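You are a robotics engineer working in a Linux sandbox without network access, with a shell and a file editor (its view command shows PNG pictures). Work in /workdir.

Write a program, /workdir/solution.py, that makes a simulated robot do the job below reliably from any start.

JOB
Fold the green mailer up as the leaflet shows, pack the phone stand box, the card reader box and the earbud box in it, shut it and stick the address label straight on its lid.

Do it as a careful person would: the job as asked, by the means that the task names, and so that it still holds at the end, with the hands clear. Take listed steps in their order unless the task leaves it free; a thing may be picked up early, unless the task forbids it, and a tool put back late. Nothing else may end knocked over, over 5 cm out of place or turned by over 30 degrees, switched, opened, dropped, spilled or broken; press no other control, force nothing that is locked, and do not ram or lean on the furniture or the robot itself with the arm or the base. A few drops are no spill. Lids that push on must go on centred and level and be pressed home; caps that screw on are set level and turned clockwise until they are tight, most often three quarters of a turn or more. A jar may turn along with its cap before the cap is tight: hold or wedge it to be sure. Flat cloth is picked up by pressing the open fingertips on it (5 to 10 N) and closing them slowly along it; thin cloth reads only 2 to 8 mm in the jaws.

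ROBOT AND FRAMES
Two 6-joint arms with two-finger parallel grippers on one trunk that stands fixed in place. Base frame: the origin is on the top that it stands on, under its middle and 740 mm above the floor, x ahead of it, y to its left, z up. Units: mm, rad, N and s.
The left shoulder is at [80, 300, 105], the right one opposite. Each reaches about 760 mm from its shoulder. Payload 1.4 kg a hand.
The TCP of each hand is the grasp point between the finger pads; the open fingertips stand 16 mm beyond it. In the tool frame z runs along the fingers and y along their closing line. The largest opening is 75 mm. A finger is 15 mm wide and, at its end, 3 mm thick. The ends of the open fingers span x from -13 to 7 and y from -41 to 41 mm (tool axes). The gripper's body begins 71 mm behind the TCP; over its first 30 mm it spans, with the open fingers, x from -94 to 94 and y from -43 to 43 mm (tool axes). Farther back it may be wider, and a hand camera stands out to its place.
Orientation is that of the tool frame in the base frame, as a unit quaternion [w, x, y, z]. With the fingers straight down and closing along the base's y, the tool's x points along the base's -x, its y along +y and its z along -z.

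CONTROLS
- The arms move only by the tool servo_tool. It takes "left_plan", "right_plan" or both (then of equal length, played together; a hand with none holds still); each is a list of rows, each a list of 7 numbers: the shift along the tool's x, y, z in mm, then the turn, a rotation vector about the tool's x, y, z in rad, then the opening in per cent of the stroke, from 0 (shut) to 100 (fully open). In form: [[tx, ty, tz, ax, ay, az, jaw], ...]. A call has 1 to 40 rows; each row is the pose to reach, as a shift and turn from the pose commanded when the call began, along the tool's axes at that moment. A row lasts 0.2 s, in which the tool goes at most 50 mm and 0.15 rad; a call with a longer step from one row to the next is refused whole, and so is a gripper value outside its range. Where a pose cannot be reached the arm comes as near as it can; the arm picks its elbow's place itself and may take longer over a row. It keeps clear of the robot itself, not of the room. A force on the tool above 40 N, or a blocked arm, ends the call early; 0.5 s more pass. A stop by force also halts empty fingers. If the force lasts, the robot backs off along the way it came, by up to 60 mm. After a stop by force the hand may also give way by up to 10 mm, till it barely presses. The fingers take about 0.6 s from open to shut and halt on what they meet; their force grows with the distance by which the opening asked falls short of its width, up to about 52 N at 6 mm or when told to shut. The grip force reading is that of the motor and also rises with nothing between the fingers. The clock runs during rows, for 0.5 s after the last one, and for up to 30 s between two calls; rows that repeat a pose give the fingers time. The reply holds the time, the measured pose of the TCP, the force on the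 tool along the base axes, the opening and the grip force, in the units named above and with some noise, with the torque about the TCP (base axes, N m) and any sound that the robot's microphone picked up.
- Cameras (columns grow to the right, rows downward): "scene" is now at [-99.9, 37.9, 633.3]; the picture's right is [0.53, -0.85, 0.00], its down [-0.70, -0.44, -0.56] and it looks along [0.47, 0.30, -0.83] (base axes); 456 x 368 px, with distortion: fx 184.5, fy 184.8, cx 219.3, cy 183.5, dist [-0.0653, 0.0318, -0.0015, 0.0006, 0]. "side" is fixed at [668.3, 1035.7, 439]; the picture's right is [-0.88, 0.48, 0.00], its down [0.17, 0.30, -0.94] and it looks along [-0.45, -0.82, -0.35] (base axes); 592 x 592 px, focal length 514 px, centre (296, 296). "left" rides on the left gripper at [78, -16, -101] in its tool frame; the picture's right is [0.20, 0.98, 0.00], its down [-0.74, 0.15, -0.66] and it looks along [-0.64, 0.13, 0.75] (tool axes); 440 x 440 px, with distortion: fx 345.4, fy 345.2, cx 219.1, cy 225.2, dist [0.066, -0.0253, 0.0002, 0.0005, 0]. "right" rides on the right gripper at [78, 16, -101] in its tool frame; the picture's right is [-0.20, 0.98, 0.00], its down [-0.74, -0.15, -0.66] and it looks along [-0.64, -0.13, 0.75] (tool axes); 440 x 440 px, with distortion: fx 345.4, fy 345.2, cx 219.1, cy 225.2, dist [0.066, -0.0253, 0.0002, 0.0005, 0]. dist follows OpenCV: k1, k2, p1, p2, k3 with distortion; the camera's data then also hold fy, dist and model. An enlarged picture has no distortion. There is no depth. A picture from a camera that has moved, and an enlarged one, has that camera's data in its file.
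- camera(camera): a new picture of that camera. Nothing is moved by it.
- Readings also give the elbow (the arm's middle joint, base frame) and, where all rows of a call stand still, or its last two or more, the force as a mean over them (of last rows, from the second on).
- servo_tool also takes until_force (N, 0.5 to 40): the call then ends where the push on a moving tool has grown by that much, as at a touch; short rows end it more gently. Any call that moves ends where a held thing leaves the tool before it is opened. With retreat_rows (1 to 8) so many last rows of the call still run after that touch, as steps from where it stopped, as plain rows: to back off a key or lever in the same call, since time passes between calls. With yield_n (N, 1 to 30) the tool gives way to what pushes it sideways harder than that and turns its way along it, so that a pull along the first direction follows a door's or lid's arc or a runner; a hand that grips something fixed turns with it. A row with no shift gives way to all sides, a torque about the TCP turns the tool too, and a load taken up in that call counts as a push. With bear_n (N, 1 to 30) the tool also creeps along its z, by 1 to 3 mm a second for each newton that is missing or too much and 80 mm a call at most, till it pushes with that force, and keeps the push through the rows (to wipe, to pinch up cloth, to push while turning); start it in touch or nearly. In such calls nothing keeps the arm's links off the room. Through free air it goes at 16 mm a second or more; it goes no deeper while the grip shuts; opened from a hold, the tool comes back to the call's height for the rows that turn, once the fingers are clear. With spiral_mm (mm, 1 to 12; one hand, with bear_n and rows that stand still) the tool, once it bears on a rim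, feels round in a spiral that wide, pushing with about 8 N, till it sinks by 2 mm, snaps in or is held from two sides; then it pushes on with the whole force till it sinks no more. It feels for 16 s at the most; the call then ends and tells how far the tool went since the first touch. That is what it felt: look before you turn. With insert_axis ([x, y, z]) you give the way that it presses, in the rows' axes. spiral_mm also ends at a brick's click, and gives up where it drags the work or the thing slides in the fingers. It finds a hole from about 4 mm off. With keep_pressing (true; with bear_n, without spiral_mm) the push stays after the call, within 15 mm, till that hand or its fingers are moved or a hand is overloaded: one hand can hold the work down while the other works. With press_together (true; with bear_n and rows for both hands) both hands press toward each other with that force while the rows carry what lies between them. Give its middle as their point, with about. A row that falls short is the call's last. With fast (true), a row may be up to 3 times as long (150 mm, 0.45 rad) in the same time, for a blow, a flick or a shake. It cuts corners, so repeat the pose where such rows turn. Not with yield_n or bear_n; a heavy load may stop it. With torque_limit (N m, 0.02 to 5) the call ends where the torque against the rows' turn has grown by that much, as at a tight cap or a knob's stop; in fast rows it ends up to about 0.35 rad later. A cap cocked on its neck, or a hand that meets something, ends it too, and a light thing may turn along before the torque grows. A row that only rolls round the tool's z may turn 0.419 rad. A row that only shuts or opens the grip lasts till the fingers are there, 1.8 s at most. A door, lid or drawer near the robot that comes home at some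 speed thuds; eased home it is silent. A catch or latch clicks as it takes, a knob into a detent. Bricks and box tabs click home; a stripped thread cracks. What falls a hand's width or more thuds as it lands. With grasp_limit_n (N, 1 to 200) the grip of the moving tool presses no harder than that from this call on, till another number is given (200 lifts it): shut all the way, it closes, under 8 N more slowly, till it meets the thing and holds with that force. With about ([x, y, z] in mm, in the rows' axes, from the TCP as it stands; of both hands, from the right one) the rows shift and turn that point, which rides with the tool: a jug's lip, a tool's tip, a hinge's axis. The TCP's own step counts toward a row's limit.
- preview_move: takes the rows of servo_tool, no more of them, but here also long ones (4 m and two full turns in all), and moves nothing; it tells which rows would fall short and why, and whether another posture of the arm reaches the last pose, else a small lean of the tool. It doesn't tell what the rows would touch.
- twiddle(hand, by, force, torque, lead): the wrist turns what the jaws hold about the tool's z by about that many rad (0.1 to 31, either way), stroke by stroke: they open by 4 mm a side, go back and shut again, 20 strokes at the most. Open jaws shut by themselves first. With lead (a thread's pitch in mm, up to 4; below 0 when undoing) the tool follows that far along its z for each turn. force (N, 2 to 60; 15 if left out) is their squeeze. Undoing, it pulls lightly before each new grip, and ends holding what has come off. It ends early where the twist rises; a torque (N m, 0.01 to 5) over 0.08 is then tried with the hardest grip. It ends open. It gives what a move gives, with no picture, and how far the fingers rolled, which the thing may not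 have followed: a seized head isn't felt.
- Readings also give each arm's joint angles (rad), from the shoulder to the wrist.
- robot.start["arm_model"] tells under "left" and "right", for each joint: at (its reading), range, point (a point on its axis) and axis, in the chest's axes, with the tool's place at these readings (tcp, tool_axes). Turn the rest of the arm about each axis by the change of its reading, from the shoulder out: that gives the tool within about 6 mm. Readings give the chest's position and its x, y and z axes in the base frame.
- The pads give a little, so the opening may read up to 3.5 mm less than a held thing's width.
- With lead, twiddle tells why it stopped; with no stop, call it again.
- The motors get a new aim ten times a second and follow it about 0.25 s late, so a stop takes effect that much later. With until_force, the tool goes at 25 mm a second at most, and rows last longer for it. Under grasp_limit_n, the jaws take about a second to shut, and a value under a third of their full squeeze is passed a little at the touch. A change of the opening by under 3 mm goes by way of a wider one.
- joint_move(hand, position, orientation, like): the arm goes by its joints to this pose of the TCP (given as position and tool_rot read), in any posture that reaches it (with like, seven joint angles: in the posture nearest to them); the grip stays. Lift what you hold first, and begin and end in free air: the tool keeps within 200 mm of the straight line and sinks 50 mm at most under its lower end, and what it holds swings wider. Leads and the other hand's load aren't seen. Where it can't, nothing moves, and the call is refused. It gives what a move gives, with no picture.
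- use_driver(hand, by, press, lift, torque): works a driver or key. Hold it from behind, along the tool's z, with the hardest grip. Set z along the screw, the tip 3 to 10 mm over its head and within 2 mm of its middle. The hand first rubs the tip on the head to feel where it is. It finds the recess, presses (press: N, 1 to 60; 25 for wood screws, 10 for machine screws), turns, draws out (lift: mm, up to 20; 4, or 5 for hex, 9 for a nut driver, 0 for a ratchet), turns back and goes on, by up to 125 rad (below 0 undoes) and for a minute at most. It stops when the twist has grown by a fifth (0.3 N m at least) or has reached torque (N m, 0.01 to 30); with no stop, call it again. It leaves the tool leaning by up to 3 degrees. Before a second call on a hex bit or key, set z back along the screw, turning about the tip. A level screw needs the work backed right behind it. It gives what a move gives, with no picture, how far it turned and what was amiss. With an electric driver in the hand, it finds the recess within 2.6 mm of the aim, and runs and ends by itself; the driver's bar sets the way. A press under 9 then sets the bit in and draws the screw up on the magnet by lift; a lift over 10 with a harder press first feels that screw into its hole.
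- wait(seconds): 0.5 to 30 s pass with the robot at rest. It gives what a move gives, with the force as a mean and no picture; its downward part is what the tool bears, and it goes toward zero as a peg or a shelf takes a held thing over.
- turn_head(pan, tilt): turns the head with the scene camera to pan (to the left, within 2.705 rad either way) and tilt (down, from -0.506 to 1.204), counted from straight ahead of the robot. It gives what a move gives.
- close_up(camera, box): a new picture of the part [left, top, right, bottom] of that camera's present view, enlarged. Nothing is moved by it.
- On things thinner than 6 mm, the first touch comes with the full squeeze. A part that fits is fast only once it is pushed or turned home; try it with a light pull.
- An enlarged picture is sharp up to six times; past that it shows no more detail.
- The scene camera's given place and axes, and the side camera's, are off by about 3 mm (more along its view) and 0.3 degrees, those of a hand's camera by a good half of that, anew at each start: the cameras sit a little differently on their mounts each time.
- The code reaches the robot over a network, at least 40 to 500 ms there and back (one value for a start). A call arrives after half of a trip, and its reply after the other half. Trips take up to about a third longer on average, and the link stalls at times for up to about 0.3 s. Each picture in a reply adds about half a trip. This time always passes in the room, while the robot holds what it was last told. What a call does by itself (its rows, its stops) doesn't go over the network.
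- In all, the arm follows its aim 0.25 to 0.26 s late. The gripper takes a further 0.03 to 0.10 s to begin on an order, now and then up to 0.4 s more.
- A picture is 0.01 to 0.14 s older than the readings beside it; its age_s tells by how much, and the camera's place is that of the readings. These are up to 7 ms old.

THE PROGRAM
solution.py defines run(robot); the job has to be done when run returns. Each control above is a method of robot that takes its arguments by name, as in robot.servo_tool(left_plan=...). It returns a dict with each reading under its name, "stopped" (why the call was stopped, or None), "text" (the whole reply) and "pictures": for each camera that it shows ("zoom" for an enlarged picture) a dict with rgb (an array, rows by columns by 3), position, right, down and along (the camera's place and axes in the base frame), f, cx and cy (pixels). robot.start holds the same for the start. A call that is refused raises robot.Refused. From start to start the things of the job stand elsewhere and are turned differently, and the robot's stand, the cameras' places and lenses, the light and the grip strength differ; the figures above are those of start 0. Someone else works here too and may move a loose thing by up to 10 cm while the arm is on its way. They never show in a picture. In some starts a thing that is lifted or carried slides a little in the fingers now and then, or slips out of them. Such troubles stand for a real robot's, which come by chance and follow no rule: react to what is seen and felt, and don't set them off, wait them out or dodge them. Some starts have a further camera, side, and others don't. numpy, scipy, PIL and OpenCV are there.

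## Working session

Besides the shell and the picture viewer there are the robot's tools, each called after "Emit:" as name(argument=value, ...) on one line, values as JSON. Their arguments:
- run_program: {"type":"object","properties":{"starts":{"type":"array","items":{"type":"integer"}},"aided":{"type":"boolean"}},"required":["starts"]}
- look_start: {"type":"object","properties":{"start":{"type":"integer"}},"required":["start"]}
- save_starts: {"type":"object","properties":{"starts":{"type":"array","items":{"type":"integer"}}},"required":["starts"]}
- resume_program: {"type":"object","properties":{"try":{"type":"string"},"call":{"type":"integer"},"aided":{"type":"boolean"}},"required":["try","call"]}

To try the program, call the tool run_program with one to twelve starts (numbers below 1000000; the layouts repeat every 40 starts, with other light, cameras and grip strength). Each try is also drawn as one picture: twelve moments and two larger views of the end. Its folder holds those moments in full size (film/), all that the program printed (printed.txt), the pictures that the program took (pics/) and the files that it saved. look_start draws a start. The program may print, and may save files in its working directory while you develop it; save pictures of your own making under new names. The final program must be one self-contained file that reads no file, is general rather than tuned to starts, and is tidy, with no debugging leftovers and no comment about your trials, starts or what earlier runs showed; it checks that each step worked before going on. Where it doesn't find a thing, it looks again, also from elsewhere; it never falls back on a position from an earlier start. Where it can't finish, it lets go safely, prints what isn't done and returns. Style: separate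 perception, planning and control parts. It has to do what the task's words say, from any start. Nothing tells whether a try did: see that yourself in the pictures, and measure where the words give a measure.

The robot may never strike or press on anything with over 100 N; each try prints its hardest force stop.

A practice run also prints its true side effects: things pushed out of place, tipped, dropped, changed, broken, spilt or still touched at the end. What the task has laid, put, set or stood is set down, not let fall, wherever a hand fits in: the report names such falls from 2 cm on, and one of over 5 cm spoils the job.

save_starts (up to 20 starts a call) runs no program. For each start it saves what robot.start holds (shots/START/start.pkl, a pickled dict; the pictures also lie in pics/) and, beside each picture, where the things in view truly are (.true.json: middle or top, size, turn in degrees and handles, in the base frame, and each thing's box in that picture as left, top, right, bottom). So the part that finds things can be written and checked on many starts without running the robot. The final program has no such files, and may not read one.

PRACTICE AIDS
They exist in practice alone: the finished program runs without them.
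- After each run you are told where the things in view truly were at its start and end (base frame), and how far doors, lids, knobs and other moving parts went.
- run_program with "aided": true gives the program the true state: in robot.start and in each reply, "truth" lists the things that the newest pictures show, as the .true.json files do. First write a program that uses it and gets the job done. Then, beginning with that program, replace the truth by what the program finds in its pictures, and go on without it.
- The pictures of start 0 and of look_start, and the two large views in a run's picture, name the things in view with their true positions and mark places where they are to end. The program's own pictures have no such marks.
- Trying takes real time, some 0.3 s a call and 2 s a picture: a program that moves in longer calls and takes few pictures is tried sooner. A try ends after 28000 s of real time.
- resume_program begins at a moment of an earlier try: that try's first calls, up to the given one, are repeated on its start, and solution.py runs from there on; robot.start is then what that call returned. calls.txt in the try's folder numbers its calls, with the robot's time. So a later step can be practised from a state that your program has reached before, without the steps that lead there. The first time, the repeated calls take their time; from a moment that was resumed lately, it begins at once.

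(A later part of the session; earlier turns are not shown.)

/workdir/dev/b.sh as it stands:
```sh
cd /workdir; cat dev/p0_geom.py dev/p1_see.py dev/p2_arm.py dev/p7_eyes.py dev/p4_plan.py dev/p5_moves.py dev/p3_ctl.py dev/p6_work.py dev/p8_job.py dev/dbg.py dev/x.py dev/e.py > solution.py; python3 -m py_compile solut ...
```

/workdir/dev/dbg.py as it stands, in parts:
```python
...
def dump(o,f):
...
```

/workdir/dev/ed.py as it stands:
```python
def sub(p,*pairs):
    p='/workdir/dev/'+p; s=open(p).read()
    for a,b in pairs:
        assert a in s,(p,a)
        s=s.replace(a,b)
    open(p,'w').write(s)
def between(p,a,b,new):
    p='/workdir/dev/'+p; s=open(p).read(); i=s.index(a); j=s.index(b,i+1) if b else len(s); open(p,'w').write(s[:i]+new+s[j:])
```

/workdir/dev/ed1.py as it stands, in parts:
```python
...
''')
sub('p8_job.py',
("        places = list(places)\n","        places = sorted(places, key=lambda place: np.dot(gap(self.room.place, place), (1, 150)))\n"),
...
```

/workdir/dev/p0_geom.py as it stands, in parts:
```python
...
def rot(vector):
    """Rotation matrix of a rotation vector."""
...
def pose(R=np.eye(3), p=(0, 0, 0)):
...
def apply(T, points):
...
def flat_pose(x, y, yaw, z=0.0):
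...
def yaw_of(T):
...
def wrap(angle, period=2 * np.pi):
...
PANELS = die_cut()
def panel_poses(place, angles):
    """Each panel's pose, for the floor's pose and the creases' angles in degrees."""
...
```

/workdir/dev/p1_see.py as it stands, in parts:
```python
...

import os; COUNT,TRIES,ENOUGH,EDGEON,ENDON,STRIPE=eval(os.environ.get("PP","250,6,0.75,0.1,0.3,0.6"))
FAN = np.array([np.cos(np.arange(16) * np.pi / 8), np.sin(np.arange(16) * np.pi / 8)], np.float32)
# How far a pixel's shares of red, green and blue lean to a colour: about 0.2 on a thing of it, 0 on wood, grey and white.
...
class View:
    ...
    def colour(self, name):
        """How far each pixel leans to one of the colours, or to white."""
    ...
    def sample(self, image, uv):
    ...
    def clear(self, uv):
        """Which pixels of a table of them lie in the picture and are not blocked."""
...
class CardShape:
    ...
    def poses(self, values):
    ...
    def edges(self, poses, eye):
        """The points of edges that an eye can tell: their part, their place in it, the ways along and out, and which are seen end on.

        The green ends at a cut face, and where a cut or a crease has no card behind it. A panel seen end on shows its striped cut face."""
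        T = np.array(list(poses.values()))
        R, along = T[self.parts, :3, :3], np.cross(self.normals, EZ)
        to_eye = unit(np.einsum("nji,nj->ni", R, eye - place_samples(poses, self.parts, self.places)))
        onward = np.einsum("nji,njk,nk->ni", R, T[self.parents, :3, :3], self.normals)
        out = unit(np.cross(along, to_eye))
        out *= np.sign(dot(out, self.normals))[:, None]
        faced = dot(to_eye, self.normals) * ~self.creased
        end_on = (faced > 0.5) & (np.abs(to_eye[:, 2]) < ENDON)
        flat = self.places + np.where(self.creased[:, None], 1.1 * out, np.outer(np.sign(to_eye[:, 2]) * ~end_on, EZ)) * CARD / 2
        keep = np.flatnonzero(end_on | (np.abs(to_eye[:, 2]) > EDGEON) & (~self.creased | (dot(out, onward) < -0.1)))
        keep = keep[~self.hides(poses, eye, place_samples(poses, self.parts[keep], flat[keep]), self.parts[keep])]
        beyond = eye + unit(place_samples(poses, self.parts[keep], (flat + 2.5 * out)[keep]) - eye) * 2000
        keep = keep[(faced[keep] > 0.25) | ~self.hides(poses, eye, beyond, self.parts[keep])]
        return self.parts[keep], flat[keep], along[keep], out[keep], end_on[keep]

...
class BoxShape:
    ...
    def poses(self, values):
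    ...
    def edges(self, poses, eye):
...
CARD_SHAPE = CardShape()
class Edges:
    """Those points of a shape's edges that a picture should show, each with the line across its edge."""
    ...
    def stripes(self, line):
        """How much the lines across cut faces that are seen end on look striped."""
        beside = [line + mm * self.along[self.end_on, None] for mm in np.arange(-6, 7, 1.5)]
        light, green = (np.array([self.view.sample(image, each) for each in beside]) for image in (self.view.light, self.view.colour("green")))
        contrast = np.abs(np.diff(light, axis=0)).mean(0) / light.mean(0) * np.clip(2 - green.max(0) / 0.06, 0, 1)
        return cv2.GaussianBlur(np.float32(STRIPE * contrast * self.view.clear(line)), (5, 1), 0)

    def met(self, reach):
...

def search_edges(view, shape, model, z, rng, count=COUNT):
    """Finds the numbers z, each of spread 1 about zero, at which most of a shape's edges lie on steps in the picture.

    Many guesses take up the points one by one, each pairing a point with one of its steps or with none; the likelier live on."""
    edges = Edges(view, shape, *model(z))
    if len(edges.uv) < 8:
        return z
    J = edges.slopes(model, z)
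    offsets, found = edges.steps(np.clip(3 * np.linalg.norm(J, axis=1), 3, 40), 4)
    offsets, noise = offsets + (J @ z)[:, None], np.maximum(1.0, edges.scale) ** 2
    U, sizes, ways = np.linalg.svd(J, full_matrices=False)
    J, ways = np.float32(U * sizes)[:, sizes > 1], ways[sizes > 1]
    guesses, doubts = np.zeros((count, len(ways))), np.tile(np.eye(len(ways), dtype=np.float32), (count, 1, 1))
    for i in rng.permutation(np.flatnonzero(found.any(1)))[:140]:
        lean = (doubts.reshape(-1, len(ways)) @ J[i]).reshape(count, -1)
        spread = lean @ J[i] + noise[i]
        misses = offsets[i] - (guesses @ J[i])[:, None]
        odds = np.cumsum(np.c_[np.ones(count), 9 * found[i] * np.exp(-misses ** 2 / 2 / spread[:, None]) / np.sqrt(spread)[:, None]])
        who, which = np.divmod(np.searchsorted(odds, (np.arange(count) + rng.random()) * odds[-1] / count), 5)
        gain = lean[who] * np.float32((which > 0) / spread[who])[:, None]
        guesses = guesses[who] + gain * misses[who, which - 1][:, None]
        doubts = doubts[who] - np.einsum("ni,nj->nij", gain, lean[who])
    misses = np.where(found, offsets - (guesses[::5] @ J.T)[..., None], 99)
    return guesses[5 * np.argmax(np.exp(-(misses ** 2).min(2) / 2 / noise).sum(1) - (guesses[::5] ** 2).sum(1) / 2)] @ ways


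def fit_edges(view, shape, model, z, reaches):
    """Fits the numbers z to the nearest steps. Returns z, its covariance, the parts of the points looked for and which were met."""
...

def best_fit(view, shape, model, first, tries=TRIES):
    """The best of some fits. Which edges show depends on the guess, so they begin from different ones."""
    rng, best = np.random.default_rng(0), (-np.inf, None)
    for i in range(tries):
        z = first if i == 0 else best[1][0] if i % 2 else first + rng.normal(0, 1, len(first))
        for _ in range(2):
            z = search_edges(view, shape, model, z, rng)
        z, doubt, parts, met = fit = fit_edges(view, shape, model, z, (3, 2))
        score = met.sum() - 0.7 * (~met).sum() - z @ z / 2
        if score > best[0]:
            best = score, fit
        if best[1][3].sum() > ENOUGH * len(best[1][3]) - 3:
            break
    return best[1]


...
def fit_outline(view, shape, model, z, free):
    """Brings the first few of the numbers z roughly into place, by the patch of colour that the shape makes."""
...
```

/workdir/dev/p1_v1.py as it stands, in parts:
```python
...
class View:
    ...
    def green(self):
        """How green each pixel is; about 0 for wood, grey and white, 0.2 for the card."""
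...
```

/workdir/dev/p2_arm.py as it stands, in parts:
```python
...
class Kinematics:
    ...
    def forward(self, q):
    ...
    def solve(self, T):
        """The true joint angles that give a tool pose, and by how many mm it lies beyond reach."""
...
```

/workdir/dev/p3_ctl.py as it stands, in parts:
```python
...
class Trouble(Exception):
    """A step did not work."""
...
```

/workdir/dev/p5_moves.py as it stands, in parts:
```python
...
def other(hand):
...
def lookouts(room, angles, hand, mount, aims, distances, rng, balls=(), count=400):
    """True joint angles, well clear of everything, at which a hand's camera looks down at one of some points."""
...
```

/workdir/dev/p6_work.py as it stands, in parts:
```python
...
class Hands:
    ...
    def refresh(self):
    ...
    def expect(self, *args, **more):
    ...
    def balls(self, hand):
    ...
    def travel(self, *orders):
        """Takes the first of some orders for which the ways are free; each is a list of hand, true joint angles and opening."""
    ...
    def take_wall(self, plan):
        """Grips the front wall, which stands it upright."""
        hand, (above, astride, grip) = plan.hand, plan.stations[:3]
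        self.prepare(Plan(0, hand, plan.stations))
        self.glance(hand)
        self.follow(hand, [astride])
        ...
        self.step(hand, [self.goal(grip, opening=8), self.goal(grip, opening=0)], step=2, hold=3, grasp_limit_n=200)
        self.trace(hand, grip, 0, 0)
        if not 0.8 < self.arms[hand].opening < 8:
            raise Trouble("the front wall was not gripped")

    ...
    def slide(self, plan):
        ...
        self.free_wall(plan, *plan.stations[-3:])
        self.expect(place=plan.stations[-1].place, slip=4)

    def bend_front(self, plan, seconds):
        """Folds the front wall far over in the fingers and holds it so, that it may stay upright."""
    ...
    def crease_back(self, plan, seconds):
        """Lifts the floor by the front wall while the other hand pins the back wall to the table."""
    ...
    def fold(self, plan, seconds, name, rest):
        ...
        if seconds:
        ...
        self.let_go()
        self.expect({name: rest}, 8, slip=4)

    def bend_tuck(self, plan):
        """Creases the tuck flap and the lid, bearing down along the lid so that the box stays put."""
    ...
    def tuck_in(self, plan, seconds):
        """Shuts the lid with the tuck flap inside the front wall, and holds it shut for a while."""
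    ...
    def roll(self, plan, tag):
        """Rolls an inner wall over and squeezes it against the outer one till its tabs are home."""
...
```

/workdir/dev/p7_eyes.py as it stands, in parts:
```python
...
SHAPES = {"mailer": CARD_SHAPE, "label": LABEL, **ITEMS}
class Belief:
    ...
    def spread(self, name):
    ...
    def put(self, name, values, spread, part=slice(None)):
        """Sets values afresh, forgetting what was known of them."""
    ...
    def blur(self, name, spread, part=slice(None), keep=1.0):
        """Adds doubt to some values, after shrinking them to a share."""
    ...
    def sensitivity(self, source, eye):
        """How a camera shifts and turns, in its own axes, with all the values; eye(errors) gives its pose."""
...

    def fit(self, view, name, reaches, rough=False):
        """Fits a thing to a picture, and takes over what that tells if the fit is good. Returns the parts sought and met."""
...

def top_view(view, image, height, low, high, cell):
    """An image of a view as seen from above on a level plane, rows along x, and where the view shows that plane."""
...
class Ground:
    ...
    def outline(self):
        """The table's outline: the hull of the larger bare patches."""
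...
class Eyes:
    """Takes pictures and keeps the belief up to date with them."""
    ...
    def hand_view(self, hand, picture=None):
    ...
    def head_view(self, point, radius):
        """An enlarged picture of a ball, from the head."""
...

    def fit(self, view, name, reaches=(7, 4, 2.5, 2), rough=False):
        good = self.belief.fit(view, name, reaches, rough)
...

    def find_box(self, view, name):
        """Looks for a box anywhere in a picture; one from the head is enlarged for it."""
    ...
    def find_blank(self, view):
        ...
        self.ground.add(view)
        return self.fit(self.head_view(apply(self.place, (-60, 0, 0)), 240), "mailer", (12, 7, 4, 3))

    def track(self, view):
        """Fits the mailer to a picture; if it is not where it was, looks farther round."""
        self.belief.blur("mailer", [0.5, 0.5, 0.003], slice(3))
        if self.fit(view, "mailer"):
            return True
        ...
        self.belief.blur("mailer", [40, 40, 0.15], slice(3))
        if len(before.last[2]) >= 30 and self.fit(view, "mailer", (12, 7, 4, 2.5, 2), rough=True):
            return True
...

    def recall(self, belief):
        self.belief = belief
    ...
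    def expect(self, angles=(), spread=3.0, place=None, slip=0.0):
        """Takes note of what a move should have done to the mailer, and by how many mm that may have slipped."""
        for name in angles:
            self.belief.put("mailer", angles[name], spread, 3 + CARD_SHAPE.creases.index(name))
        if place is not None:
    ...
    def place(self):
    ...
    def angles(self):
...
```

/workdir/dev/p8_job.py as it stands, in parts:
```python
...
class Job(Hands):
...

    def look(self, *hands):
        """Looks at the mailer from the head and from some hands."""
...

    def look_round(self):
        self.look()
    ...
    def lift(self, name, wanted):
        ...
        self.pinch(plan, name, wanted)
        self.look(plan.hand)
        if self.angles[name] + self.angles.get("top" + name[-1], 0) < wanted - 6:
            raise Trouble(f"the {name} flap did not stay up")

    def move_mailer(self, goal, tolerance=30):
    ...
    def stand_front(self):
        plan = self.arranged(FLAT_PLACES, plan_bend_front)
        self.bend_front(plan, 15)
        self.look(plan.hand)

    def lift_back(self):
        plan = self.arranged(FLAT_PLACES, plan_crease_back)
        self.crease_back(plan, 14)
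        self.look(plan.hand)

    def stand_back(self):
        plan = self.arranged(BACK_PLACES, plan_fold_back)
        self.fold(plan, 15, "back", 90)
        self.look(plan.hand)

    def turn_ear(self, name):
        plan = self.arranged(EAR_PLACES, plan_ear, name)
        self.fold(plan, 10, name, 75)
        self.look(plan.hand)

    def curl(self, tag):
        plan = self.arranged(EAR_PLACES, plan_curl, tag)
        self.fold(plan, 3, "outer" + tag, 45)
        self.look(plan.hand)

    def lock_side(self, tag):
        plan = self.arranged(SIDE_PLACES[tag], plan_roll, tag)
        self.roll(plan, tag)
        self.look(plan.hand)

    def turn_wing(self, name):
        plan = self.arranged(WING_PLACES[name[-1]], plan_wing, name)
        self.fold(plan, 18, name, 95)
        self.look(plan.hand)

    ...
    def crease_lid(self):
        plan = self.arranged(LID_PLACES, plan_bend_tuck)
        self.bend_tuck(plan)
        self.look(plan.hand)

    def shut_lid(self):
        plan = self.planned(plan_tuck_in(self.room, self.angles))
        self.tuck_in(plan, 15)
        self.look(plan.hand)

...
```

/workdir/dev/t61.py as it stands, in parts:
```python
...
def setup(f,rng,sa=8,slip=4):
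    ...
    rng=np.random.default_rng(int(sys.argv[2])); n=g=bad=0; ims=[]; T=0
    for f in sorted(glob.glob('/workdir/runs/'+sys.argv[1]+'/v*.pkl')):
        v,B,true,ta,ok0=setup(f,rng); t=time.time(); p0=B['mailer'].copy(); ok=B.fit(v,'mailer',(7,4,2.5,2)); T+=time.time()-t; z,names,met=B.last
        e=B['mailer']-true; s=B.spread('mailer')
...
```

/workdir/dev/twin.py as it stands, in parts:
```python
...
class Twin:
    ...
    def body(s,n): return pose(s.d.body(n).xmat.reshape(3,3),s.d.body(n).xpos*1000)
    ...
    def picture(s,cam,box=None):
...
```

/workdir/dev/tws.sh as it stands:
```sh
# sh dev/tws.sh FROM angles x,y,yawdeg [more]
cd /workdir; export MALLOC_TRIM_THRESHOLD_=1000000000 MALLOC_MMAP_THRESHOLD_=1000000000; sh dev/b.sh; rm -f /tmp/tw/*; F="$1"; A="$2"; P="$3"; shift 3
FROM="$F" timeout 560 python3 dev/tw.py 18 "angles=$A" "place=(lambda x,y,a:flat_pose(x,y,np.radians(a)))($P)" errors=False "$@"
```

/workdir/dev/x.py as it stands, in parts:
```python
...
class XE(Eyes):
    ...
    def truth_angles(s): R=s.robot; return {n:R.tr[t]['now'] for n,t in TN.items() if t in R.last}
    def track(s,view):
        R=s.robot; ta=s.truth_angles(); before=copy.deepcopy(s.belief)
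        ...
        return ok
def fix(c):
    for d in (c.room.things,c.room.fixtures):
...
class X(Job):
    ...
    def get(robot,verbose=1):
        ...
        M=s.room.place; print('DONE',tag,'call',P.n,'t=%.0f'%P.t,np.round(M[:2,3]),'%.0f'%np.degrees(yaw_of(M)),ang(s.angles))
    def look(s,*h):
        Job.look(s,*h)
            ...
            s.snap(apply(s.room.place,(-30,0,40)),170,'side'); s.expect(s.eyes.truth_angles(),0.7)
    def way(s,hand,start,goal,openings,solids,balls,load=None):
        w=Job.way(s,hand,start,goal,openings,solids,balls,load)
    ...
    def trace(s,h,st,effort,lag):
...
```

View /workdir/m.png

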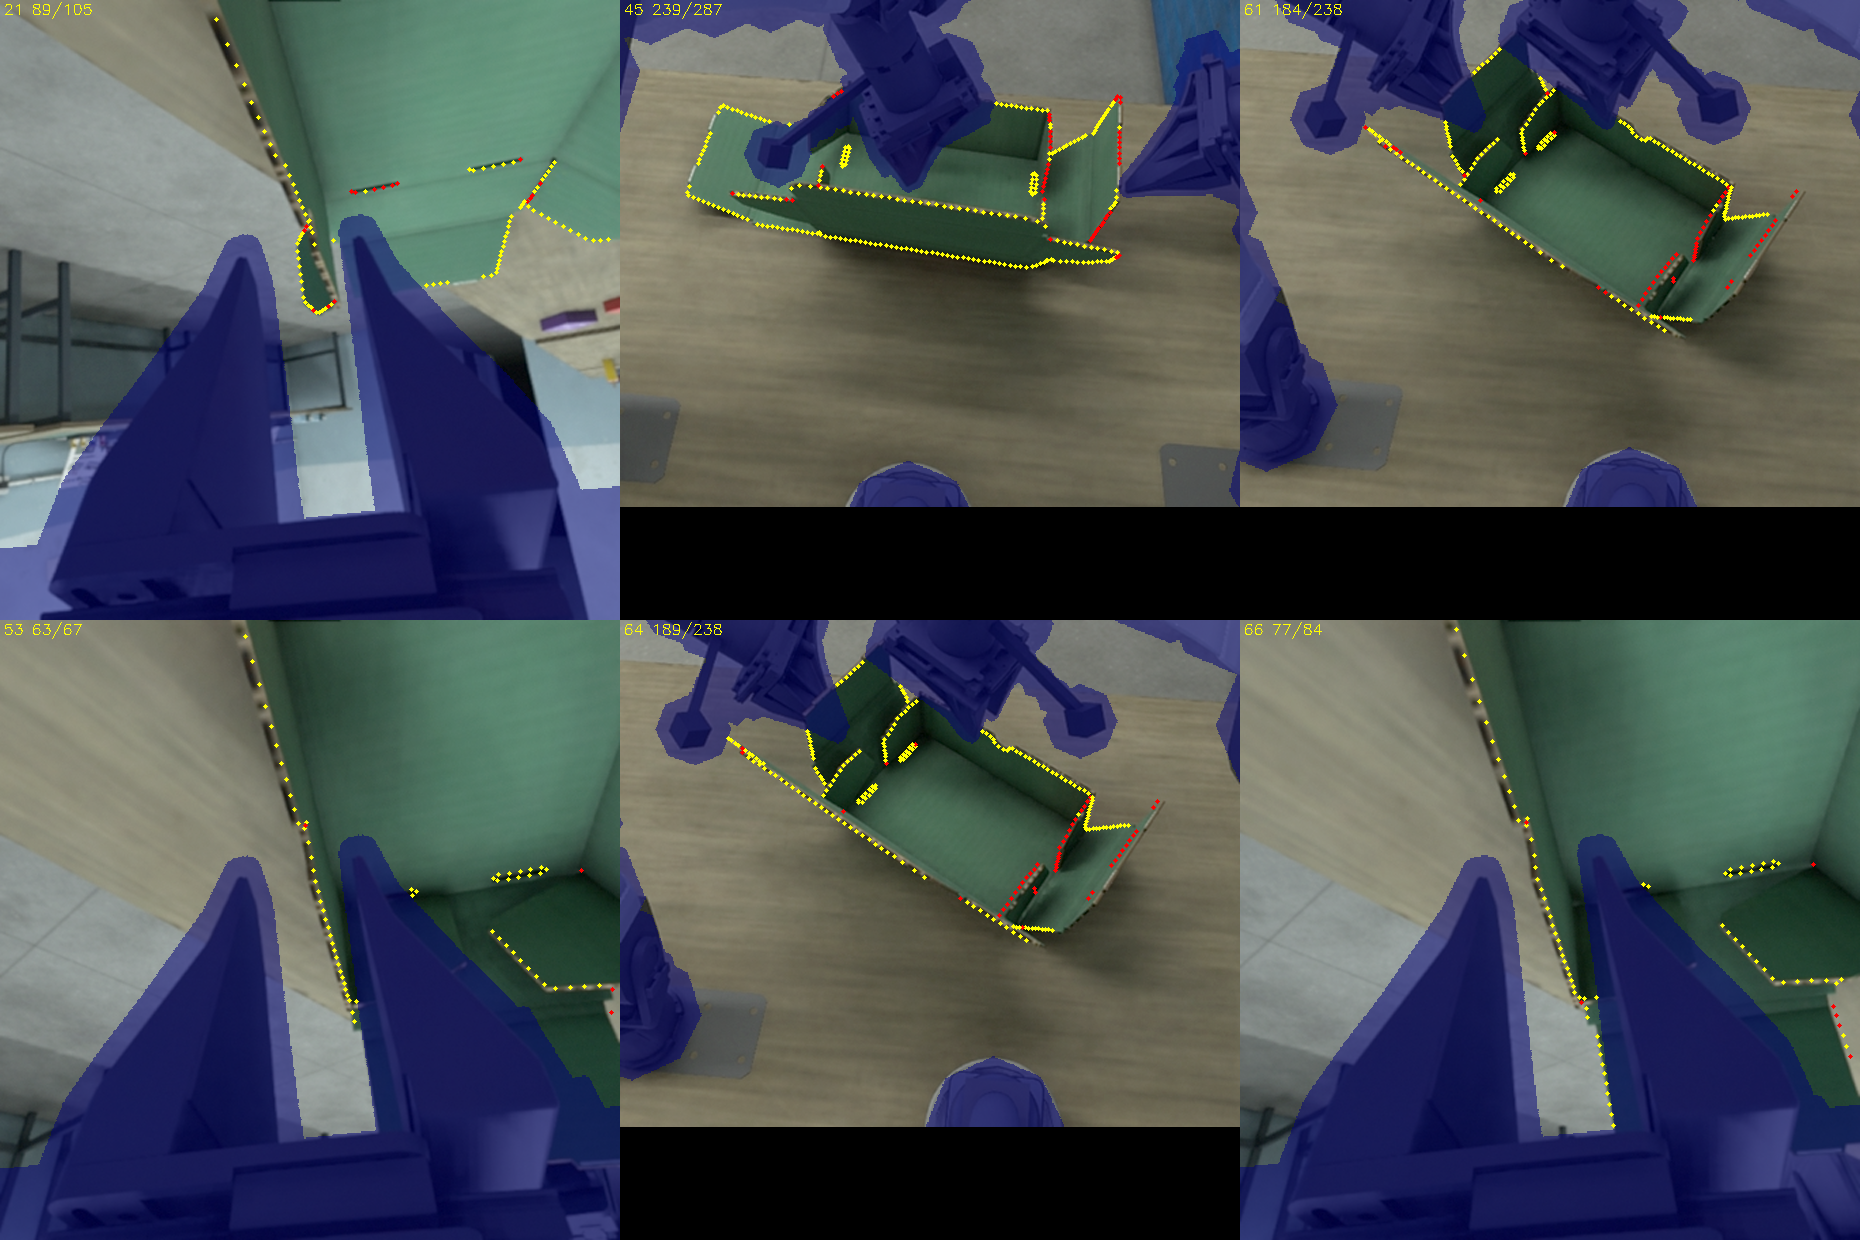

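```bash
cd /workdir; cat > dev/e1.py <<'E'
from ed import *
sub('p1_see.py',('''np.clip(2 - green.max(0) / 0.06, 0, 1)
        return cv2.GaussianBlur(np.float32(STRIPE * contrast * self.view.clear(line)), (5, 1), 0)
''','''np.clip(2 - green.mean(0) / 0.06, 0, 1)
        aside = (3.5 * self.normal / self.scale[:, None])[self.end_on, None]
        flanks = np.minimum(*(self.view.sample(self.view.colour("green"), line + each) for each in (aside, -aside)))
        return cv2.GaussianBlur(np.float32((STRIPE * contrast + np.maximum(flanks - green.mean(0), 0)) * self.view.clear(line)), (5, 1), 0)
'''),('look striped."""','look striped, or part the green."""'))
E
cd dev; python3 e1.py; cd ..; export MALLOC_TRIM_THRESHOLD_=1000000000 MALLOC_MMAP_THRESHOLD_=1000000000; (python3 dev/t61.py '058_start25' 0 > /tmp/a1 &  python3 dev/t61.py '058_start25' 1 > /tmp/a2; wait); cat /tmp/a1 /tmp/a2
```

```text
start25/v009 scene True True 253/330 [1. 3.] -0.0 front 70(18>10 s1.1)
start25/v012 right True True 24/42 [-3. -2.] -0.4 inner- 22(-12>-12 s3.1)
start25/v018 right True True 94/103 [2. 5.] 0.0
start25/v024 left True True 33/43 [-5. -0.] -2.0
start25/v025 left True True 33/57 [ 1. -8.] -0.3
start25/v034 right True True 58/66 [ 5. -0.] -1.5
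start25/v043 right True False 19/40 [ 2. 11.] 4.3
start25/v046 right False True 34/48 [-2.  5.] -1.4
start25/v051 right False True 48/72 [-9. -9.] 0.0
start25/v054 right False False 37/75 [-1. -1.] -2.5
start25/v057 right False False 22/65 [-7.  4.] -0.6
start25/v060 right False True 48/67 [-7. -7.] 1.0
start25/v064 scene True True 164/266 [-3.  0.] 1.0 front ear- 87(-23>-22 s2.4)
start25/v070 left True True 66/89 [-0. -7.] 1.2
start25/v073 left True True 20/32 [-5.  2.] -1.5
73 good 70 bad 3 0.30s
start25/v008 right True True 46/47 [-4.  8.] 1.3
start25/v014 left True True 41/43 [-7.  3.] -2.1
start25/v024 left True True 25/38 [ 2. -6.] -1.3
start25/v025 left True False 26/54 [-3.  2.] -0.6
start25/v028 right True True 81/124 [ -7. -10.] 0.4
start25/v046 right False True 32/43 [-5.  5.] -1.0
start25/v050 right True True 48/74 [ 5. -5.] 0.3
start25/v054 right False True 54/78 [ -4. -11.] 0.6 back ear+ 87(11>9 s2.0)
start25/v055 scene True False 127/319 [ 4. -5.] -1.1
start25/v057 right False True 34/66 [6. 6.] 1.0
start25/v061 scene True True 107/211 [-1. -3.] 1.5 back 68(22>24 s0.9)
start25/v063 right True True 65/75 [-2. -5.] -0.5
start25/v072 right True True 40/52 [ 1. -5.] 1.5
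start25/v073 left True True 30/39 [-5.  1.] -0.9
73 good 71 bad 2 0.33s
```

```bash
cd /workdir; cat > dev/e1.py <<'E'
from ed import *
sub('p1_see.py',('import os; COUNT,TRIES,ENOUGH,EDGEON,ENDON,STRIPE=eval(os.environ.get("PP","250,6,0.75,0.1,0.3,0.6"))\n',''),
('count=COUNT','count=250'),('tries=TRIES','tries=6'),('> ENOUGH *','> 0.75 *'),('> EDGEON','> 0.1'),('< ENDON','< 0.3'),('STRIPE * contrast','0.6 * contrast'),
('''        z, doubt, parts, met = fit = fit_edges(view, shape, model, z, (3, 2))
        score = met.sum() - 0.7 * (~met).sum() - z @ z / 2
''','''        z, _, _, met = fit = fit_edges(view, shape, model, z, (3, 2))
        score = agreement(met) - z @ z / 2
'''),
('def best_fit(','''def agreement(met):
    return met.sum() - 0.7 * (~met).sum()


def best_fit('''))
between('p7_eyes.py','    def fit(self, view, name, reaches, rough=False):','def top_view','''    def fit(self, view, name, rough=False):
        """Fits a thing to a picture, and takes over what that tells if the fit is good."""
        shape, camera, values = SHAPES[name], view.eye(self[view.source]), self[name]
        H = np.vstack([self.sensitivity(view.source, view.eye), np.eye(len(self.mean))[self.slot[name]]])
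        L = np.linalg.cholesky(H @ self.doubt @ H.T + 1e-10 * np.eye(len(H)))

        def model(z):
            y = L @ z
            return camera @ pose(rot(y[3:6]), y[:3]), shape.poses(values + y[6:])

        z = fit_outline(view, shape, model, np.zeros(len(H)), 9) if rough else np.zeros(len(H))
        if shape is CARD_SHAPE:
            z, doubt, parts, met = best_fit(view, shape, model, fit_edges(view, shape, model, z, (12, 7, 4))[0] if rough else z)
        else:
            z, doubt, parts, met = fit_edges(view, shape, model, z, (7, 4, 2.5, 2))
        good = met.sum() >= max(15, 0.5 * len(met)) and np.abs(z).max() < 5
        if good:
            gain = self.doubt @ np.linalg.solve(L, H).T
            self.mean = self.mean + gain @ z
            self.doubt = self.doubt + gain @ (doubt - np.eye(len(z))) @ gain.T
            view.pose = view.eye(self[view.source])
        self.sought, self.met = parts, met
        return good


''')
between('p7_eyes.py','    def fit(self, view, name, reaches=(7','    def find_box','''    def fit(self, view, name, rough=False):
        good = self.belief.fit(view, name, rough)
        self.recall(self.belief)
        return good

''')
sub('p7_eyes.py',('"mailer", (12, 7, 4, 3))','"mailer")'))
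between('p7_eyes.py','    def track(self, view):','    def recall(','''    def track(self, view, worked=()):
        """Fits the mailer to a picture. Panels that are not where they were thought to be are sought all round their creases.

        So are those just worked on, if the picture does not show them. A mailer that fits nowhere near is sought farther off."""
        self.belief.blur("mailer", [0.5, 0.5, 0.003], slice(3))
        before = copy.deepcopy(self.belief)
        good = self.fit(view, "mailer")
        for part, name in enumerate(CARD_SHAPE.creases, 1):
            met = self.belief.met[self.belief.sought == part]
            if len(met) >= 10 and met.mean() < 0.3 and good or name in worked and met.sum() < 8:
                good = self.seek_panel(view, name, before, good) or good
        if not good and len(self.belief.met) >= 30:
            self.belief.blur("mailer", [40, 40, 0.15], slice(3))
            good = self.fit(view, "mailer", rough=True) and self.belief.met.mean() > 0.6
            if not good:
                self.recall(before)
        return good

    def seek_panel(self, view, name, before, good):
        """Tries a crease at all its angles. If one fits clearly better, the picture is fitted anew from the belief before it."""
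        at, tried, scores = CARD_SHAPE.creases.index(name), np.arange(-30, 150, 3.0), []
        values, fitted = self.belief["mailer"], self.belief
        for values[3 + at] in tried:
            scores.append(agreement(Edges(view, CARD_SHAPE, view.pose, CARD_SHAPE.poses(values)).met(2.5 if good else 6)))
        self.belief = copy.deepcopy(before)
        self.belief.put("mailer", tried[np.argmax(scores)], 5, 3 + at)
        better = self.fit(view, "mailer") and agreement(self.belief.met) > agreement(fitted.met) + 10
        met = self.belief.met[self.belief.sought == 1 + at]
        if better and met.sum() >= max(8, 0.6 * len(met)):
            before.put("mailer", self.belief["mailer"][3 + at], 5, 3 + at)
            return True
        self.recall(fitted)
        view.pose = view.eye(fitted[view.source])
        return False

    def doubt(self, name):
        """By how many degrees a crease's angle is in doubt."""
        return self.belief.spread("mailer")[3 + CARD_SHAPE.creases.index(name)]

''')
sub('p7_eyes.py',('''        for name in angles:
            self.belief.put("mailer", angles[name]''','''        if slip:
            folded, spreads = np.abs(self.belief["mailer"][3:]) > 8, self.belief.spread("mailer")[3:]
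            self.belief.blur("mailer", np.where(folded, 3.0 * (spreads < 6), 1.2 * (spreads < 2)), slice(3, None))
        for name in angles:
            self.belief.put("mailer", angles[name]'''))
sub('p8_job.py',('"mailer", (12, 7, 4, 2.5, 2), rough','"mailer", rough'))
sub('t61.py',("B.fit(v,'mailer',(7,4,2.5,2))","B.fit(v,'mailer')"),('z,names,met=B.last','met=B.met'))
E
cd dev; python3 e1.py; cd ..; cat > dev/t64.py <<'E'
# wrong expectation of one crease: is it found?
from t61 import *
rng=np.random.default_rng(int(sys.argv[2])); R={'found':0,'unknown':0,'wrong':0,'other':0}; T=0
for f in sorted(glob.glob('/workdir/runs/'+sys.argv[1]+'/v*.pkl')):
    v,B,true,ta,ok0=setup(f,rng,4,3)
    if not ok0: continue
    c=rng.choice([c for c in ta if c[:3] not in('top',)]); i=3+CARD_SHAPE.creases.index(c); off=rng.choice([0,25,50,75])*(1 if true[i]<50 else -1)
    B.put('mailer',true[i]+off,8,i); E=Eyes.__new__(Eyes); E.belief=B; E.recall=lambda b:setattr(E,'belief',b)
    t=time.time(); ok=E.track(v,[c]); T+=time.time()-t; e=E.belief['mailer']-true; s=E.belief.spread('mailer')
    k='unknown' if s[i]>3.5 else 'found' if abs(e[i])<9 else 'wrong'; R[k]+=1
    o=['%s %.0f>%.0f'%(n,true[3+j],true[3+j]+e[3+j]) for j,n in enumerate(CARD_SHAPE.creases) if n in ta and n!=c and abs(e[3+j])>10]; R['other']+=bool(o)
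    if k=='wrong' or o or (k=='unknown' and v.source=='scene'): print(f[-16:-4],v.source,ok,k,c,'%.0f%+d>%.0f s%.1f'%(true[i],off,true[i]+e[i],s[i]),o)
print(R,T/sum(R.values()))
E
export MALLOC_TRIM_THRESHOLD_=1000000000 MALLOC_MMAP_THRESHOLD_=1000000000; (python3 dev/t64.py '058_start25' 0 > /tmp/a1 &  python3 dev/t64.py '058_start2[15]' 1 > /tmp/a2; wait); cat /tmp/a1 /tmp/a2
```

```text
start25/v006 scene True wrong front 70-75>9 s1.1 []
start25/v009 scene True unknown front ear- 1+0>-1 s5.7 []
start25/v013 scene True wrong outer- -0+75>87 s2.6 []
start25/v016 scene True unknown outer- 0+50>50 s7.9 []
start25/v036 right True wrong front 90-75>81 s3.3 []
start25/v041 scene True unknown back ear- 89-25>64 s8.0 []
start25/v055 scene True unknown front ear- 87-75>13 s7.9 []
start25/v061 scene False unknown front 90-75>15 s8.0 []
start25/v065 scene True unknown wing+ 1+50>51 s8.0 []
start25/v071 scene True unknown front ear- 87-75>12 s8.0 []
{'found': 21, 'unknown': 42, 'wrong': 3, 'other': 0} 1.8414123780799634
start21/v001 scene True wrong front 0+50>56 s1.3 []
start21/v011 scene True unknown front ear- -1+0>-2 s5.8 []
start21/v014 scene True unknown inner- 27+50>77 s8.0 []
start21/v020 scene True unknown front ear- -24+75>51 s7.8 []
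start21/v023 scene True unknown back ear+ 0+75>75 s8.0 []
start25/v006 scene True unknown front ear+ -0+0>-7 s3.6 []
start25/v009 scene True wrong lid -0+75>64 s0.8 []
start25/v010 scene True unknown front ear- 1+25>26 s8.0 []
start25/v032 scene True unknown lid 1+50>51 s6.7 []
start25/v041 scene True unknown front ear+ 59-25>34 s8.0 []
start25/v045 scene True unknown front ear- 87-75>12 s8.0 []
start25/v052 scene False unknown back ear+ 87-50>37 s8.0 []
start25/v064 scene False unknown back 69-25>44 s8.0 []
start25/v071 scene True unknown back ear+ 87+0>87 s8.0 []
{'found': 34, 'unknown': 54, 'wrong': 2, 'other': 0} 1.4597750001483494
```

```bash
cd /workdir; cat > dev/e1.py <<'E'
from ed import *
between('p7_eyes.py','        for part, name in enumerate(CARD_SHAPE.creases, 1):','        if not good and len','''        for part, name in enumerate(CARD_SHAPE.creases, 1):
            met = self.belief.met[self.belief.sought == part]
            if (met.sum() < max(8, 0.75 * len(met)) if name in worked else good and len(met) >= 10 and met.mean() < 0.3):
                if self.seek_panel(view, name, before, good):
                    good = True
                elif good and met.sum() < 0.5 * len(met):
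                    self.belief.put("mailer", before["mailer"][2 + part], before.spread("mailer")[2 + part], 2 + part)
''')
sub('p7_eyes.py',('''        values, fitted = self.belief["mailer"], self.belief
''','''        values, fitted = self.belief["mailer"], self.belief
        beyond = [3 + i for i, each in enumerate(CARD_SHAPE.creases) if PANELS[each].parent == name]
        values[beyond] = before["mailer"][beyond]
'''),('np.arange(-30, 150, 3.0)','np.arange(-30, 140, 3.0)'))
E
cd dev; python3 e1.py; cd ..; export MALLOC_TRIM_THRESHOLD_=1000000000 MALLOC_MMAP_THRESHOLD_=1000000000; (python3 dev/t64.py '058_start25' 0 > /tmp/a1 &  python3 dev/t64.py '058_start2[15]' 1 > /tmp/a2; wait); cat /tmp/a1 /tmp/a2 | grep -v unknown.[a-z]; grep -n 'astride\|PLAN right 0.3' /tmp/tw/log.txt | tail -3; grep -n "def \|^class " dev/twin.py | head -50
```

```text
start25/v006 scene True wrong front 70-75>9 s1.1 []
start25/v036 right True wrong front 90-75>81 s3.3 []
{'found': 20, 'unknown': 44, 'wrong': 2, 'other': 0} 1.6913156328779277
start25/v009 scene True wrong lid -0+75>64 s0.8 []
{'found': 36, 'unknown': 53, 'wrong': 1, 'other': 0} 1.3350889364878336
82:  astride [61  0 28] e [0 0 0] f0 l0.0 w30.0 g0 [ 1 -1  1] M[0 0] y0 t0 
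86:PLAN right 0.3 b-89 d10 -> b-99 d3 
88:  astride [-83  70 221] e [0 0 0] f0 l0.0 w44.0 g0 [1 3 1] M[0 0] y-0 t0 
10:def things(s):
15:def mailer(T):
24:def S(v): return ' '.join('%.6g'%x for x in np.ravel(v))
25:def Q(R): x,y,z,w=Rotation.from_matrix(R).as_quat(); return [w,x,y,z]
26:class Refused(Exception): pass
27:class Twin:
29:    def __init__(s,start,errors=True,angles=None,place=None,aided=True,items=True,**par):
37:        def mesh(pts): meshes.append(f'<mesh name="m{len(meshes)}" vertex="{S(np.array(pts)/1000)}"/>'); return f'type="mesh" mesh="m{len(meshes)-1}"'
38:        def cap(a,b,r,t='capsule'): return f'type="{t}" fromto="{S(np.r_[a,b]/1000)}" size="{r/1000}"'
57:        def panel(n):
90:    def _rp(s,r,h): w,x,y,z=r[h+'_tool_rot']; return pose(Rotation.from_quat([x,y,z,w]).as_matrix(),r[h+'_position'])
91:    def qread(s,h): K=s.kin[h]; q=s.d.qpos[s.qi[h]]; return q-K.departure(q-K.errors[:6])
92:    def tool(s,h): return pose(s.d.site(h).xmat.reshape(3,3),s.d.site(h).xpos*1000)
93:    def body(s,n): return pose(s.d.body(n).xmat.reshape(3,3),s.d.body(n).xpos*1000)
94:    def angles(s): return dict(zip(s.cn,np.degrees(s.d.qpos[s.ci])))
95:    def contacts(s):
100:    def force(s,h): return sum([f*(b.startswith(h)-a.startswith(h)) for a,b,f,_ in s.contacts()],np.zeros(3))
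101:    def touching(s):
107:    def run(s,t,to=None):
125:    def state(s): return s.d.qpos.copy(),s.plastic.copy(),s.d.ctrl.copy(),dict(s.cmd),dict(s.jaw),s.d.eq_active.copy()
126:    def load(s,x): s.d.qpos[:],s.plastic,s.d.ctrl[:],s.cmd,s.jaw,s.d.eq_active[:]=x; s.jnow=dict(s.jaw); s.run(.2); s.start.update(s.reply())
127:    def servo_tool(s,left_plan=None,right_plan=None,until_force=None,grasp_limit_n=None,fast=False):
147:    def wait(s,seconds): s.run(min(seconds,5)); return s.reply()
148:    def turn_head(s,pan,tilt): s.head=[pan,tilt]; return s.reply()
149:    def camera(s,camera): s.run(.1); return {**s.reply(),'pictures':{camera:s.picture(camera)}}
150:    def close_up(s,camera,box): s.run(.1); return {**s.reply(),'pictures':{'zoom':s.picture(camera,box)}}
151:    def truth(s):
155:    def reply(s,stopped=None,text=''):
163:    def _faces(s):
182:    def render(s,C,f,c,size):
202:    def picture(s,cam,box=None):
212:    def shot(s,az=30,el=35,half=200,at=(0,0,50),tag=''):
215:    def save(s,cols=5,most=20): montage([s.film[i] for i in np.unique(np.linspace(0,len(s.film)-1,most).round().astype(int))],cols)
```

```bash
cd /workdir; cat > dev/e1.py <<'E'
from ed import *
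between('x.py','    def track(s,view):','def fix(c)','''    def track(s,view,worked=()):
        R=s.robot; ta=s.truth_angles(); before=copy.deepcopy(s.belief)
        if 'TW' in globals():
            M=TW.body('floor'); s.expect(TW.angles(),0.7,place=flat_pose(*M[:2,3],yaw_of(M))); s.belief.blur('mailer',[.3,.3,.003],slice(3)); return True
        t=time.time(); ok=Eyes.track(s,view,worked); met=s.belief.met; o=''; A=s.angles
        if 'green mailer' in R.last:
            m=R.tr['green mailer']; o='err %s %.1f t%.0f'%(np.round(s.place[:2,3]-m['centre'][:2]).astype(int),wrap(np.degrees(yaw_of(s.place))-m['yaw'],90),m.get('tilt',0))
        off={n:a for n,a in ta.items() if abs(A[n]-a)>6 and n[:3]!='top'}
        s.k=getattr(s,'k',0)+1; s.off={**{n:a for n,a in getattr(s,'off',{}).items() if n not in ta},**off}
        print('   see%d'%s.k,view.source,ok,'%d/%d'%(met.sum(),len(met)),o,'%.1fs'%(time.time()-t),*['%s=%.0f~%.0f(%.0f)'%(n.replace(' ear','e'),A[n],s.doubt(n),a) for n,a in off.items()])
        v=copy.copy(view); v.eye=None; v.known={}; v.smooth=v.shares=None
        dump((v,before['mailer'],before.spread('mailer'),s.belief['mailer'],ta,ok,R.truth),'v%03d.pkl'%s.k)
        return ok
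''')
between('x.py','    def look(s,*h):','    def way(','''    def look(s,*h,**k):
        Job.look(s,*h,**k); bad={n:a for n,a in getattr(s.eyes,'off',{}).items() if abs(s.angles[n]-a)>14}; s.eyes.off={}
        if bad and s.FIX: print('FIX',{n:'%.0f>%.0f'%(s.angles[n],a) for n,a in bad.items()}); s.expect(bad,2)
    FIX=True
''')
between('p8_job.py','    def look(self, *hands):','    def look_round','''    def look(self, hand=None, worked=()):
        """Looks at the mailer from a hand and from the head, and from elsewhere till the creases worked on have been seen."""
        eyes = self.eyes
        if hand:
            eyes.track(eyes.hand_view(hand), worked)
        eyes.track(eyes.head_view(apply(eyes.place, (-50, 0, 40)), 230), [name for name in worked if eyes.doubt(name) > 3.5])
        self.refresh()
        for name in list(worked) * 2:
            if eyes.doubt(name) > 3.5 and self.go_to_see(hand, name):
                eyes.track(eyes.hand_view(hand), [name])
                self.refresh()

    def go_to_see(self, hand, name):
        """Takes a hand's camera to a place nearby from which a panel's edges show."""
        arm, poses = self.arms[hand], panel_poses(self.room.place, self.angles)
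        aim = apply(poses[name], (*PANELS[name].outline.mean(0), 0))
        q = lookouts(self.room, self.angles, hand, arm.mount, [aim], (200, 330), self.rng, [self.balls(other(hand))])
        way = np.linalg.norm(q - arm.true_q, axis=1)
        q, way = q[np.argsort(way)[:15]], np.sort(way)[:15]
        shown = np.array([np.sum(CARD_SHAPE.edges(poses, (T @ arm.mount)[:3, 3])[0] == list(PANELS).index(name)) for T in arm.kin.forward(q)])
        orders = [[(hand, q[i], arm.jaw)] for i in np.argsort(12 * way - np.minimum(shown, 25))[:3] if shown[i] >= 10]
        if orders:
            self.travel(*orders)
        return bool(orders)

    def confirm(self, hand, **least):
        """Looks whether some creases have kept at least so many degrees."""
        self.look(hand, list(least))
        for name, angle in least.items():
            if self.angles[name] + self.angles.get("top" + name[-1], 0) * ("inner" in name) < angle:
                raise Trouble(f"the {name} panel did not stay folded")

''')
sub('p8_job.py',('''        self.look(plan.hand)
        if self.angles[name] + self.angles.get("top" + name[-1], 0) < wanted - 6:
            raise Trouble(f"the {name} flap did not stay up")
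''','''        self.confirm(plan.hand, {name: wanted - 6})
'''),('def confirm(self, hand, **least)','def confirm(self, hand, least)'),
('''bend_front(plan, 15)
        self.look(plan.hand)''','''bend_front(plan, 15)
        self.confirm(plan.hand, {"front": 76})'''),
('''crease_back(plan, 14)
        self.look(plan.hand)''','''crease_back(plan, 14)
        self.confirm(plan.hand, {"back": 25})'''),
('''"back", 90)
        self.look(plan.hand)''','''"back", 86)
        self.confirm(plan.hand, {"back": 74})'''),
('''name, 75)
        self.look(plan.hand)''','''name, 80)
        self.confirm(plan.hand, {name: 55})'''),
('''tag, 45)
        self.look(plan.hand)''','''tag, 50)
        self.confirm(plan.hand, {"outer" + tag: 32})'''),
('''self.roll(plan, tag)
        self.look(plan.hand)''','''self.roll(plan, tag)
        self.confirm(plan.hand, {"outer" + tag: 82, "inner" + tag: 160})'''),
('''name, 95)
        self.look(plan.hand)''','''name, 95)
        self.confirm(plan.hand, {name: 84})'''),
('''self.bend_tuck(plan)
        self.look(plan.hand)''','''self.bend_tuck(plan)
        self.confirm(plan.hand, {"lid": 5, "tuck": 25})'''),
('''tuck_in(plan, 15)
        self.look(plan.hand)''','''tuck_in(plan, 15)
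        self.confirm(plan.hand, {"lid": 85})'''))
sub('p6_work.py',('''        self.expect(place=plan.stations[-1].place, slip=4)''','''        self.expect({"front": min(self.angles["front"] + 9, 90)}, 7, plan.stations[-1].place, slip=4)'''),
('''        if not 0.8 < self.arms[hand].opening < 8:
            raise Trouble("the tuck''','''        self.trace(hand, grip, 0, 0)
        if not 0.8 < self.arms[hand].opening < 8:
            raise Trouble("the tuck'''),
('''        self.expect({name: rest}, 8, slip=4)

    def bend''','''        self.expect({name: rest}, 10, slip=4)

    def bend'''))
E
cd dev; python3 e1.py; cd ..; cat > dev/box.txt <<'E'
'front':89,'back':87,'front ear+':90,'back ear+':90,'front ear-':90,'back ear-':90,'outer+':90,'outer-':90,'inner+':100,'inner-':100,'top+':80,'top-':80
E
sh dev/tws.sh tb "{$(cat dev/box.txt),'wing+':94,'wing-':94,'lid':-4}" 279,94,-150 items=False; cut -c1-180 /tmp/tw/log.txt | head -50; sed -n 57,89p dev/twin.py | cut -c1-260
```

```text
Trouble('the tuck flap was not gripped')
sim 32s real 5s calls 11 peak 9N hits {}
  SOUND heard: click
  SOUND heard: click
PLAN left 0.1 b90 d78 -> b90 d78 
  astride [61  0 28] e [0 0 0] f0 l0.0 w30.0 g0 [ 0 -1  0] M[0 0] y0 t0 
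  grip [61  0 28] e [-1  0  0] f0 l0.0 w2.8 g52 [0 0 3] M[-1  0] y-0 t0 
  slide [-26 -58  28] e [-88 -58   0] f0 l0.0 w2.8 g52 [0 0 0] M[-55  -4] y28 t0 
PLAN right 0.3 b-89 d10 -> b-99 d3 
  astride [-83  70 221] e [0 0 0] f0 l0.0 w44.0 g0 [1 0 1] M[0 0] y0 t0 
  grip [-85  69 223] e [-2 -1  2] f0 l0.0 w-0.0 g52 [12 -3 -1] M[-3 -3] y-1 t0 
crease_lid: the tuck flap was not gripped
Traceback (most recent call last):
  File "solution.py", line 2566, in attempt
    return step(*args)
  File "solution.py", line 2740, in crease_lid
    self.bend_tuck(plan)
    ~~~~~~~~~~~~~~^^^^^^
  File "solution.py", line 2476, in bend_tuck
    raise Trouble("the tuck flap was not gripped")
solution.Trouble: the tuck flap was not gripped
        def panel(n):
            p=PANELS[n]; o=p.outline.copy()
            if p.parent:
                nrm=np.cross(p.axis,EZ)[:2]; d=(o-p.pivot[:2])@nrm; o=o+np.outer(np.where(np.abs(d)<.1,1.5,0),nrm)
            if n.startswith('inner'): o=o[np.abs(o[:,1])<241]; o[:,1]=np.clip(o[:,1],-239.4,239.4)
            if n=='floor': o=o*[60/61.5,101.5/103]
            if n.startswith('outer'): o[:,1]=np.clip(o[:,1],-167,167)
            area=abs(cv2.contourArea(p.outline.astype(np.float32)))
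            x=f'<body name="{n}"'+(f' pos="{S(M[:3,3]/1000)}" quat="{S(Q(M[:3,:3]))}"><freejoint name="floor"/>' if not p.parent else f'><joint name="{n}" pos="{S(p.pivot/1000)}" axis="{S(p.axis)}" armature="2e-5" damping=".002" range="-1.2 {1.65 if n[:-1] in(
            x+=f'<geom name="{n}" {mesh([(*v,z) for v in o for z in(0,3)])} mass="{area*5e-7}" contype="1" conaffinity="9" friction="{P["mu_c"]}" rgba=".3 .5 .36 1"/>'
            if n=='floor': x+=''.join(f'<site name="slot{t}" pos="0 {sd*.0965} .0015"/>' for t,sd in(('+',1),('-',-1)))
            return x+''.join(panel(c) for c in PANELS if PANELS[c].parent==n)+'</body>'
        body+=panel('floor')
        for t,sd in(('+',1),('-',-1)): eq+=f'<joint name="latch{t}" joint1="inner{t}" joint2="top{t}" polycoef="3.1416 -1 0 0 0" active="false" solref=".004 1" solimp=".99 .999 .001"/>'
        s.loose=[]
        for n,(sz,col,m) in {**ITEMS,'label feeder':((120,118,75),(50,55,62),1.0)}.items():
            if n not in T or (not items and n in ITEMS): continue
            t=T[n]; s.loose.append(n); body+=f'<body name="{n}" pos="{t["centre"][0]/1000} {t["centre"][1]/1000} {sz[2]/2000}" quat="{S(Q(rot(EZ*np.radians(t["yaw"]))))}"><freejoint name="{n}"/><geom name="{n}" type="box" size="{S(np.array(sz)/2000)}" mass="{m
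        xml=f'''<mujoco><compiler angle="radian" autolimits="true"/><option timestep="{P['dt']}" integrator="implicitfast" cone="elliptic" impratio="10" noslip_iterations="{P['noslip']}"/>
<default><geom solref=".004 1" solimp=".98 .998 .001"/></default><asset>{''.join(meshes)}</asset><worldbody><geom name="table" type="plane" size="2 2 1" contype="8" conaffinity="7" friction="{P['mu_t']}" rgba=".5 .45 .33 1"/>{body}</worldbody><equality>{eq}</e
        s.m=m=mujoco.MjModel.from_xml_string(xml); s.d=d=mujoco.MjData(m)
        s.qi={h:[m.joint(f'{h}{j}').qposadr[0] for j in range(6)] for h in HANDS}; s.ai={h:[m.actuator(f'{h}{j}').id for j in range(6)] for h in HANDS}
        s.cn=[n for n in PANELS if n!='floor']; s.ci=np.array([m.joint(n).qposadr[0] for n in s.cn]); s.cj=np.array([m.joint(n).id for n in s.cn])
        s.clen=np.array([np.linalg.norm(PANELS[n].outline[0]-PANELS[n].outline[-1]) for n in s.cn])/1000
        m.jnt_stiffness[s.cj]=P['k']*s.clen; s.cd=m.jnt_dofadr[s.cj]; m.dof_frictionloss[s.cd]=P['k']*s.clen*np.radians(P['f']); m.dof_solref[s.cd]=[.004,1]; m.dof_solimp[s.cd,:2]=.9999; s.plastic=np.zeros(len(s.cn))
        for n,a in (angles or {}).items(): i=s.cn.index(n); d.qpos[s.ci[i]]=s.plastic[i]=np.radians(a)
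        s.cmd={}; s.goal={}; s.jaw={h:75. for h in HANDS}; s.jnow=dict(s.jaw); s.limit={h:200 for h in HANDS}; s.head=list(st['head pan, tilt'])
        for h in HANDS:
            K=s.kin[h]; q=K.rest; d.qpos[s.qi[h]]=d.ctrl[s.ai[h]]=q+K.departure(q); s.cmd[h]=K.forward(q)
            for sd in(1,-1): d.joint(f'{h}f{sd}').qpos=.0375
        s.scene_err=pose(rot(rng.normal(0,.004,3)),rng.normal(0,2.5,3)) if errors else np.eye(4)
        s.faces=None; s.film=[]; s.hits={}; s.calls=0; s.peak=0; s.sound=[]; s.filming=None; s.run(0.2)
        s.start={**s.reply(),'arm_model':st['arm_model'],'pictures':{c:s.picture(c) for c in('scene','left','right')}}; s.start['pictures']['side']=st['pictures']['side']
```

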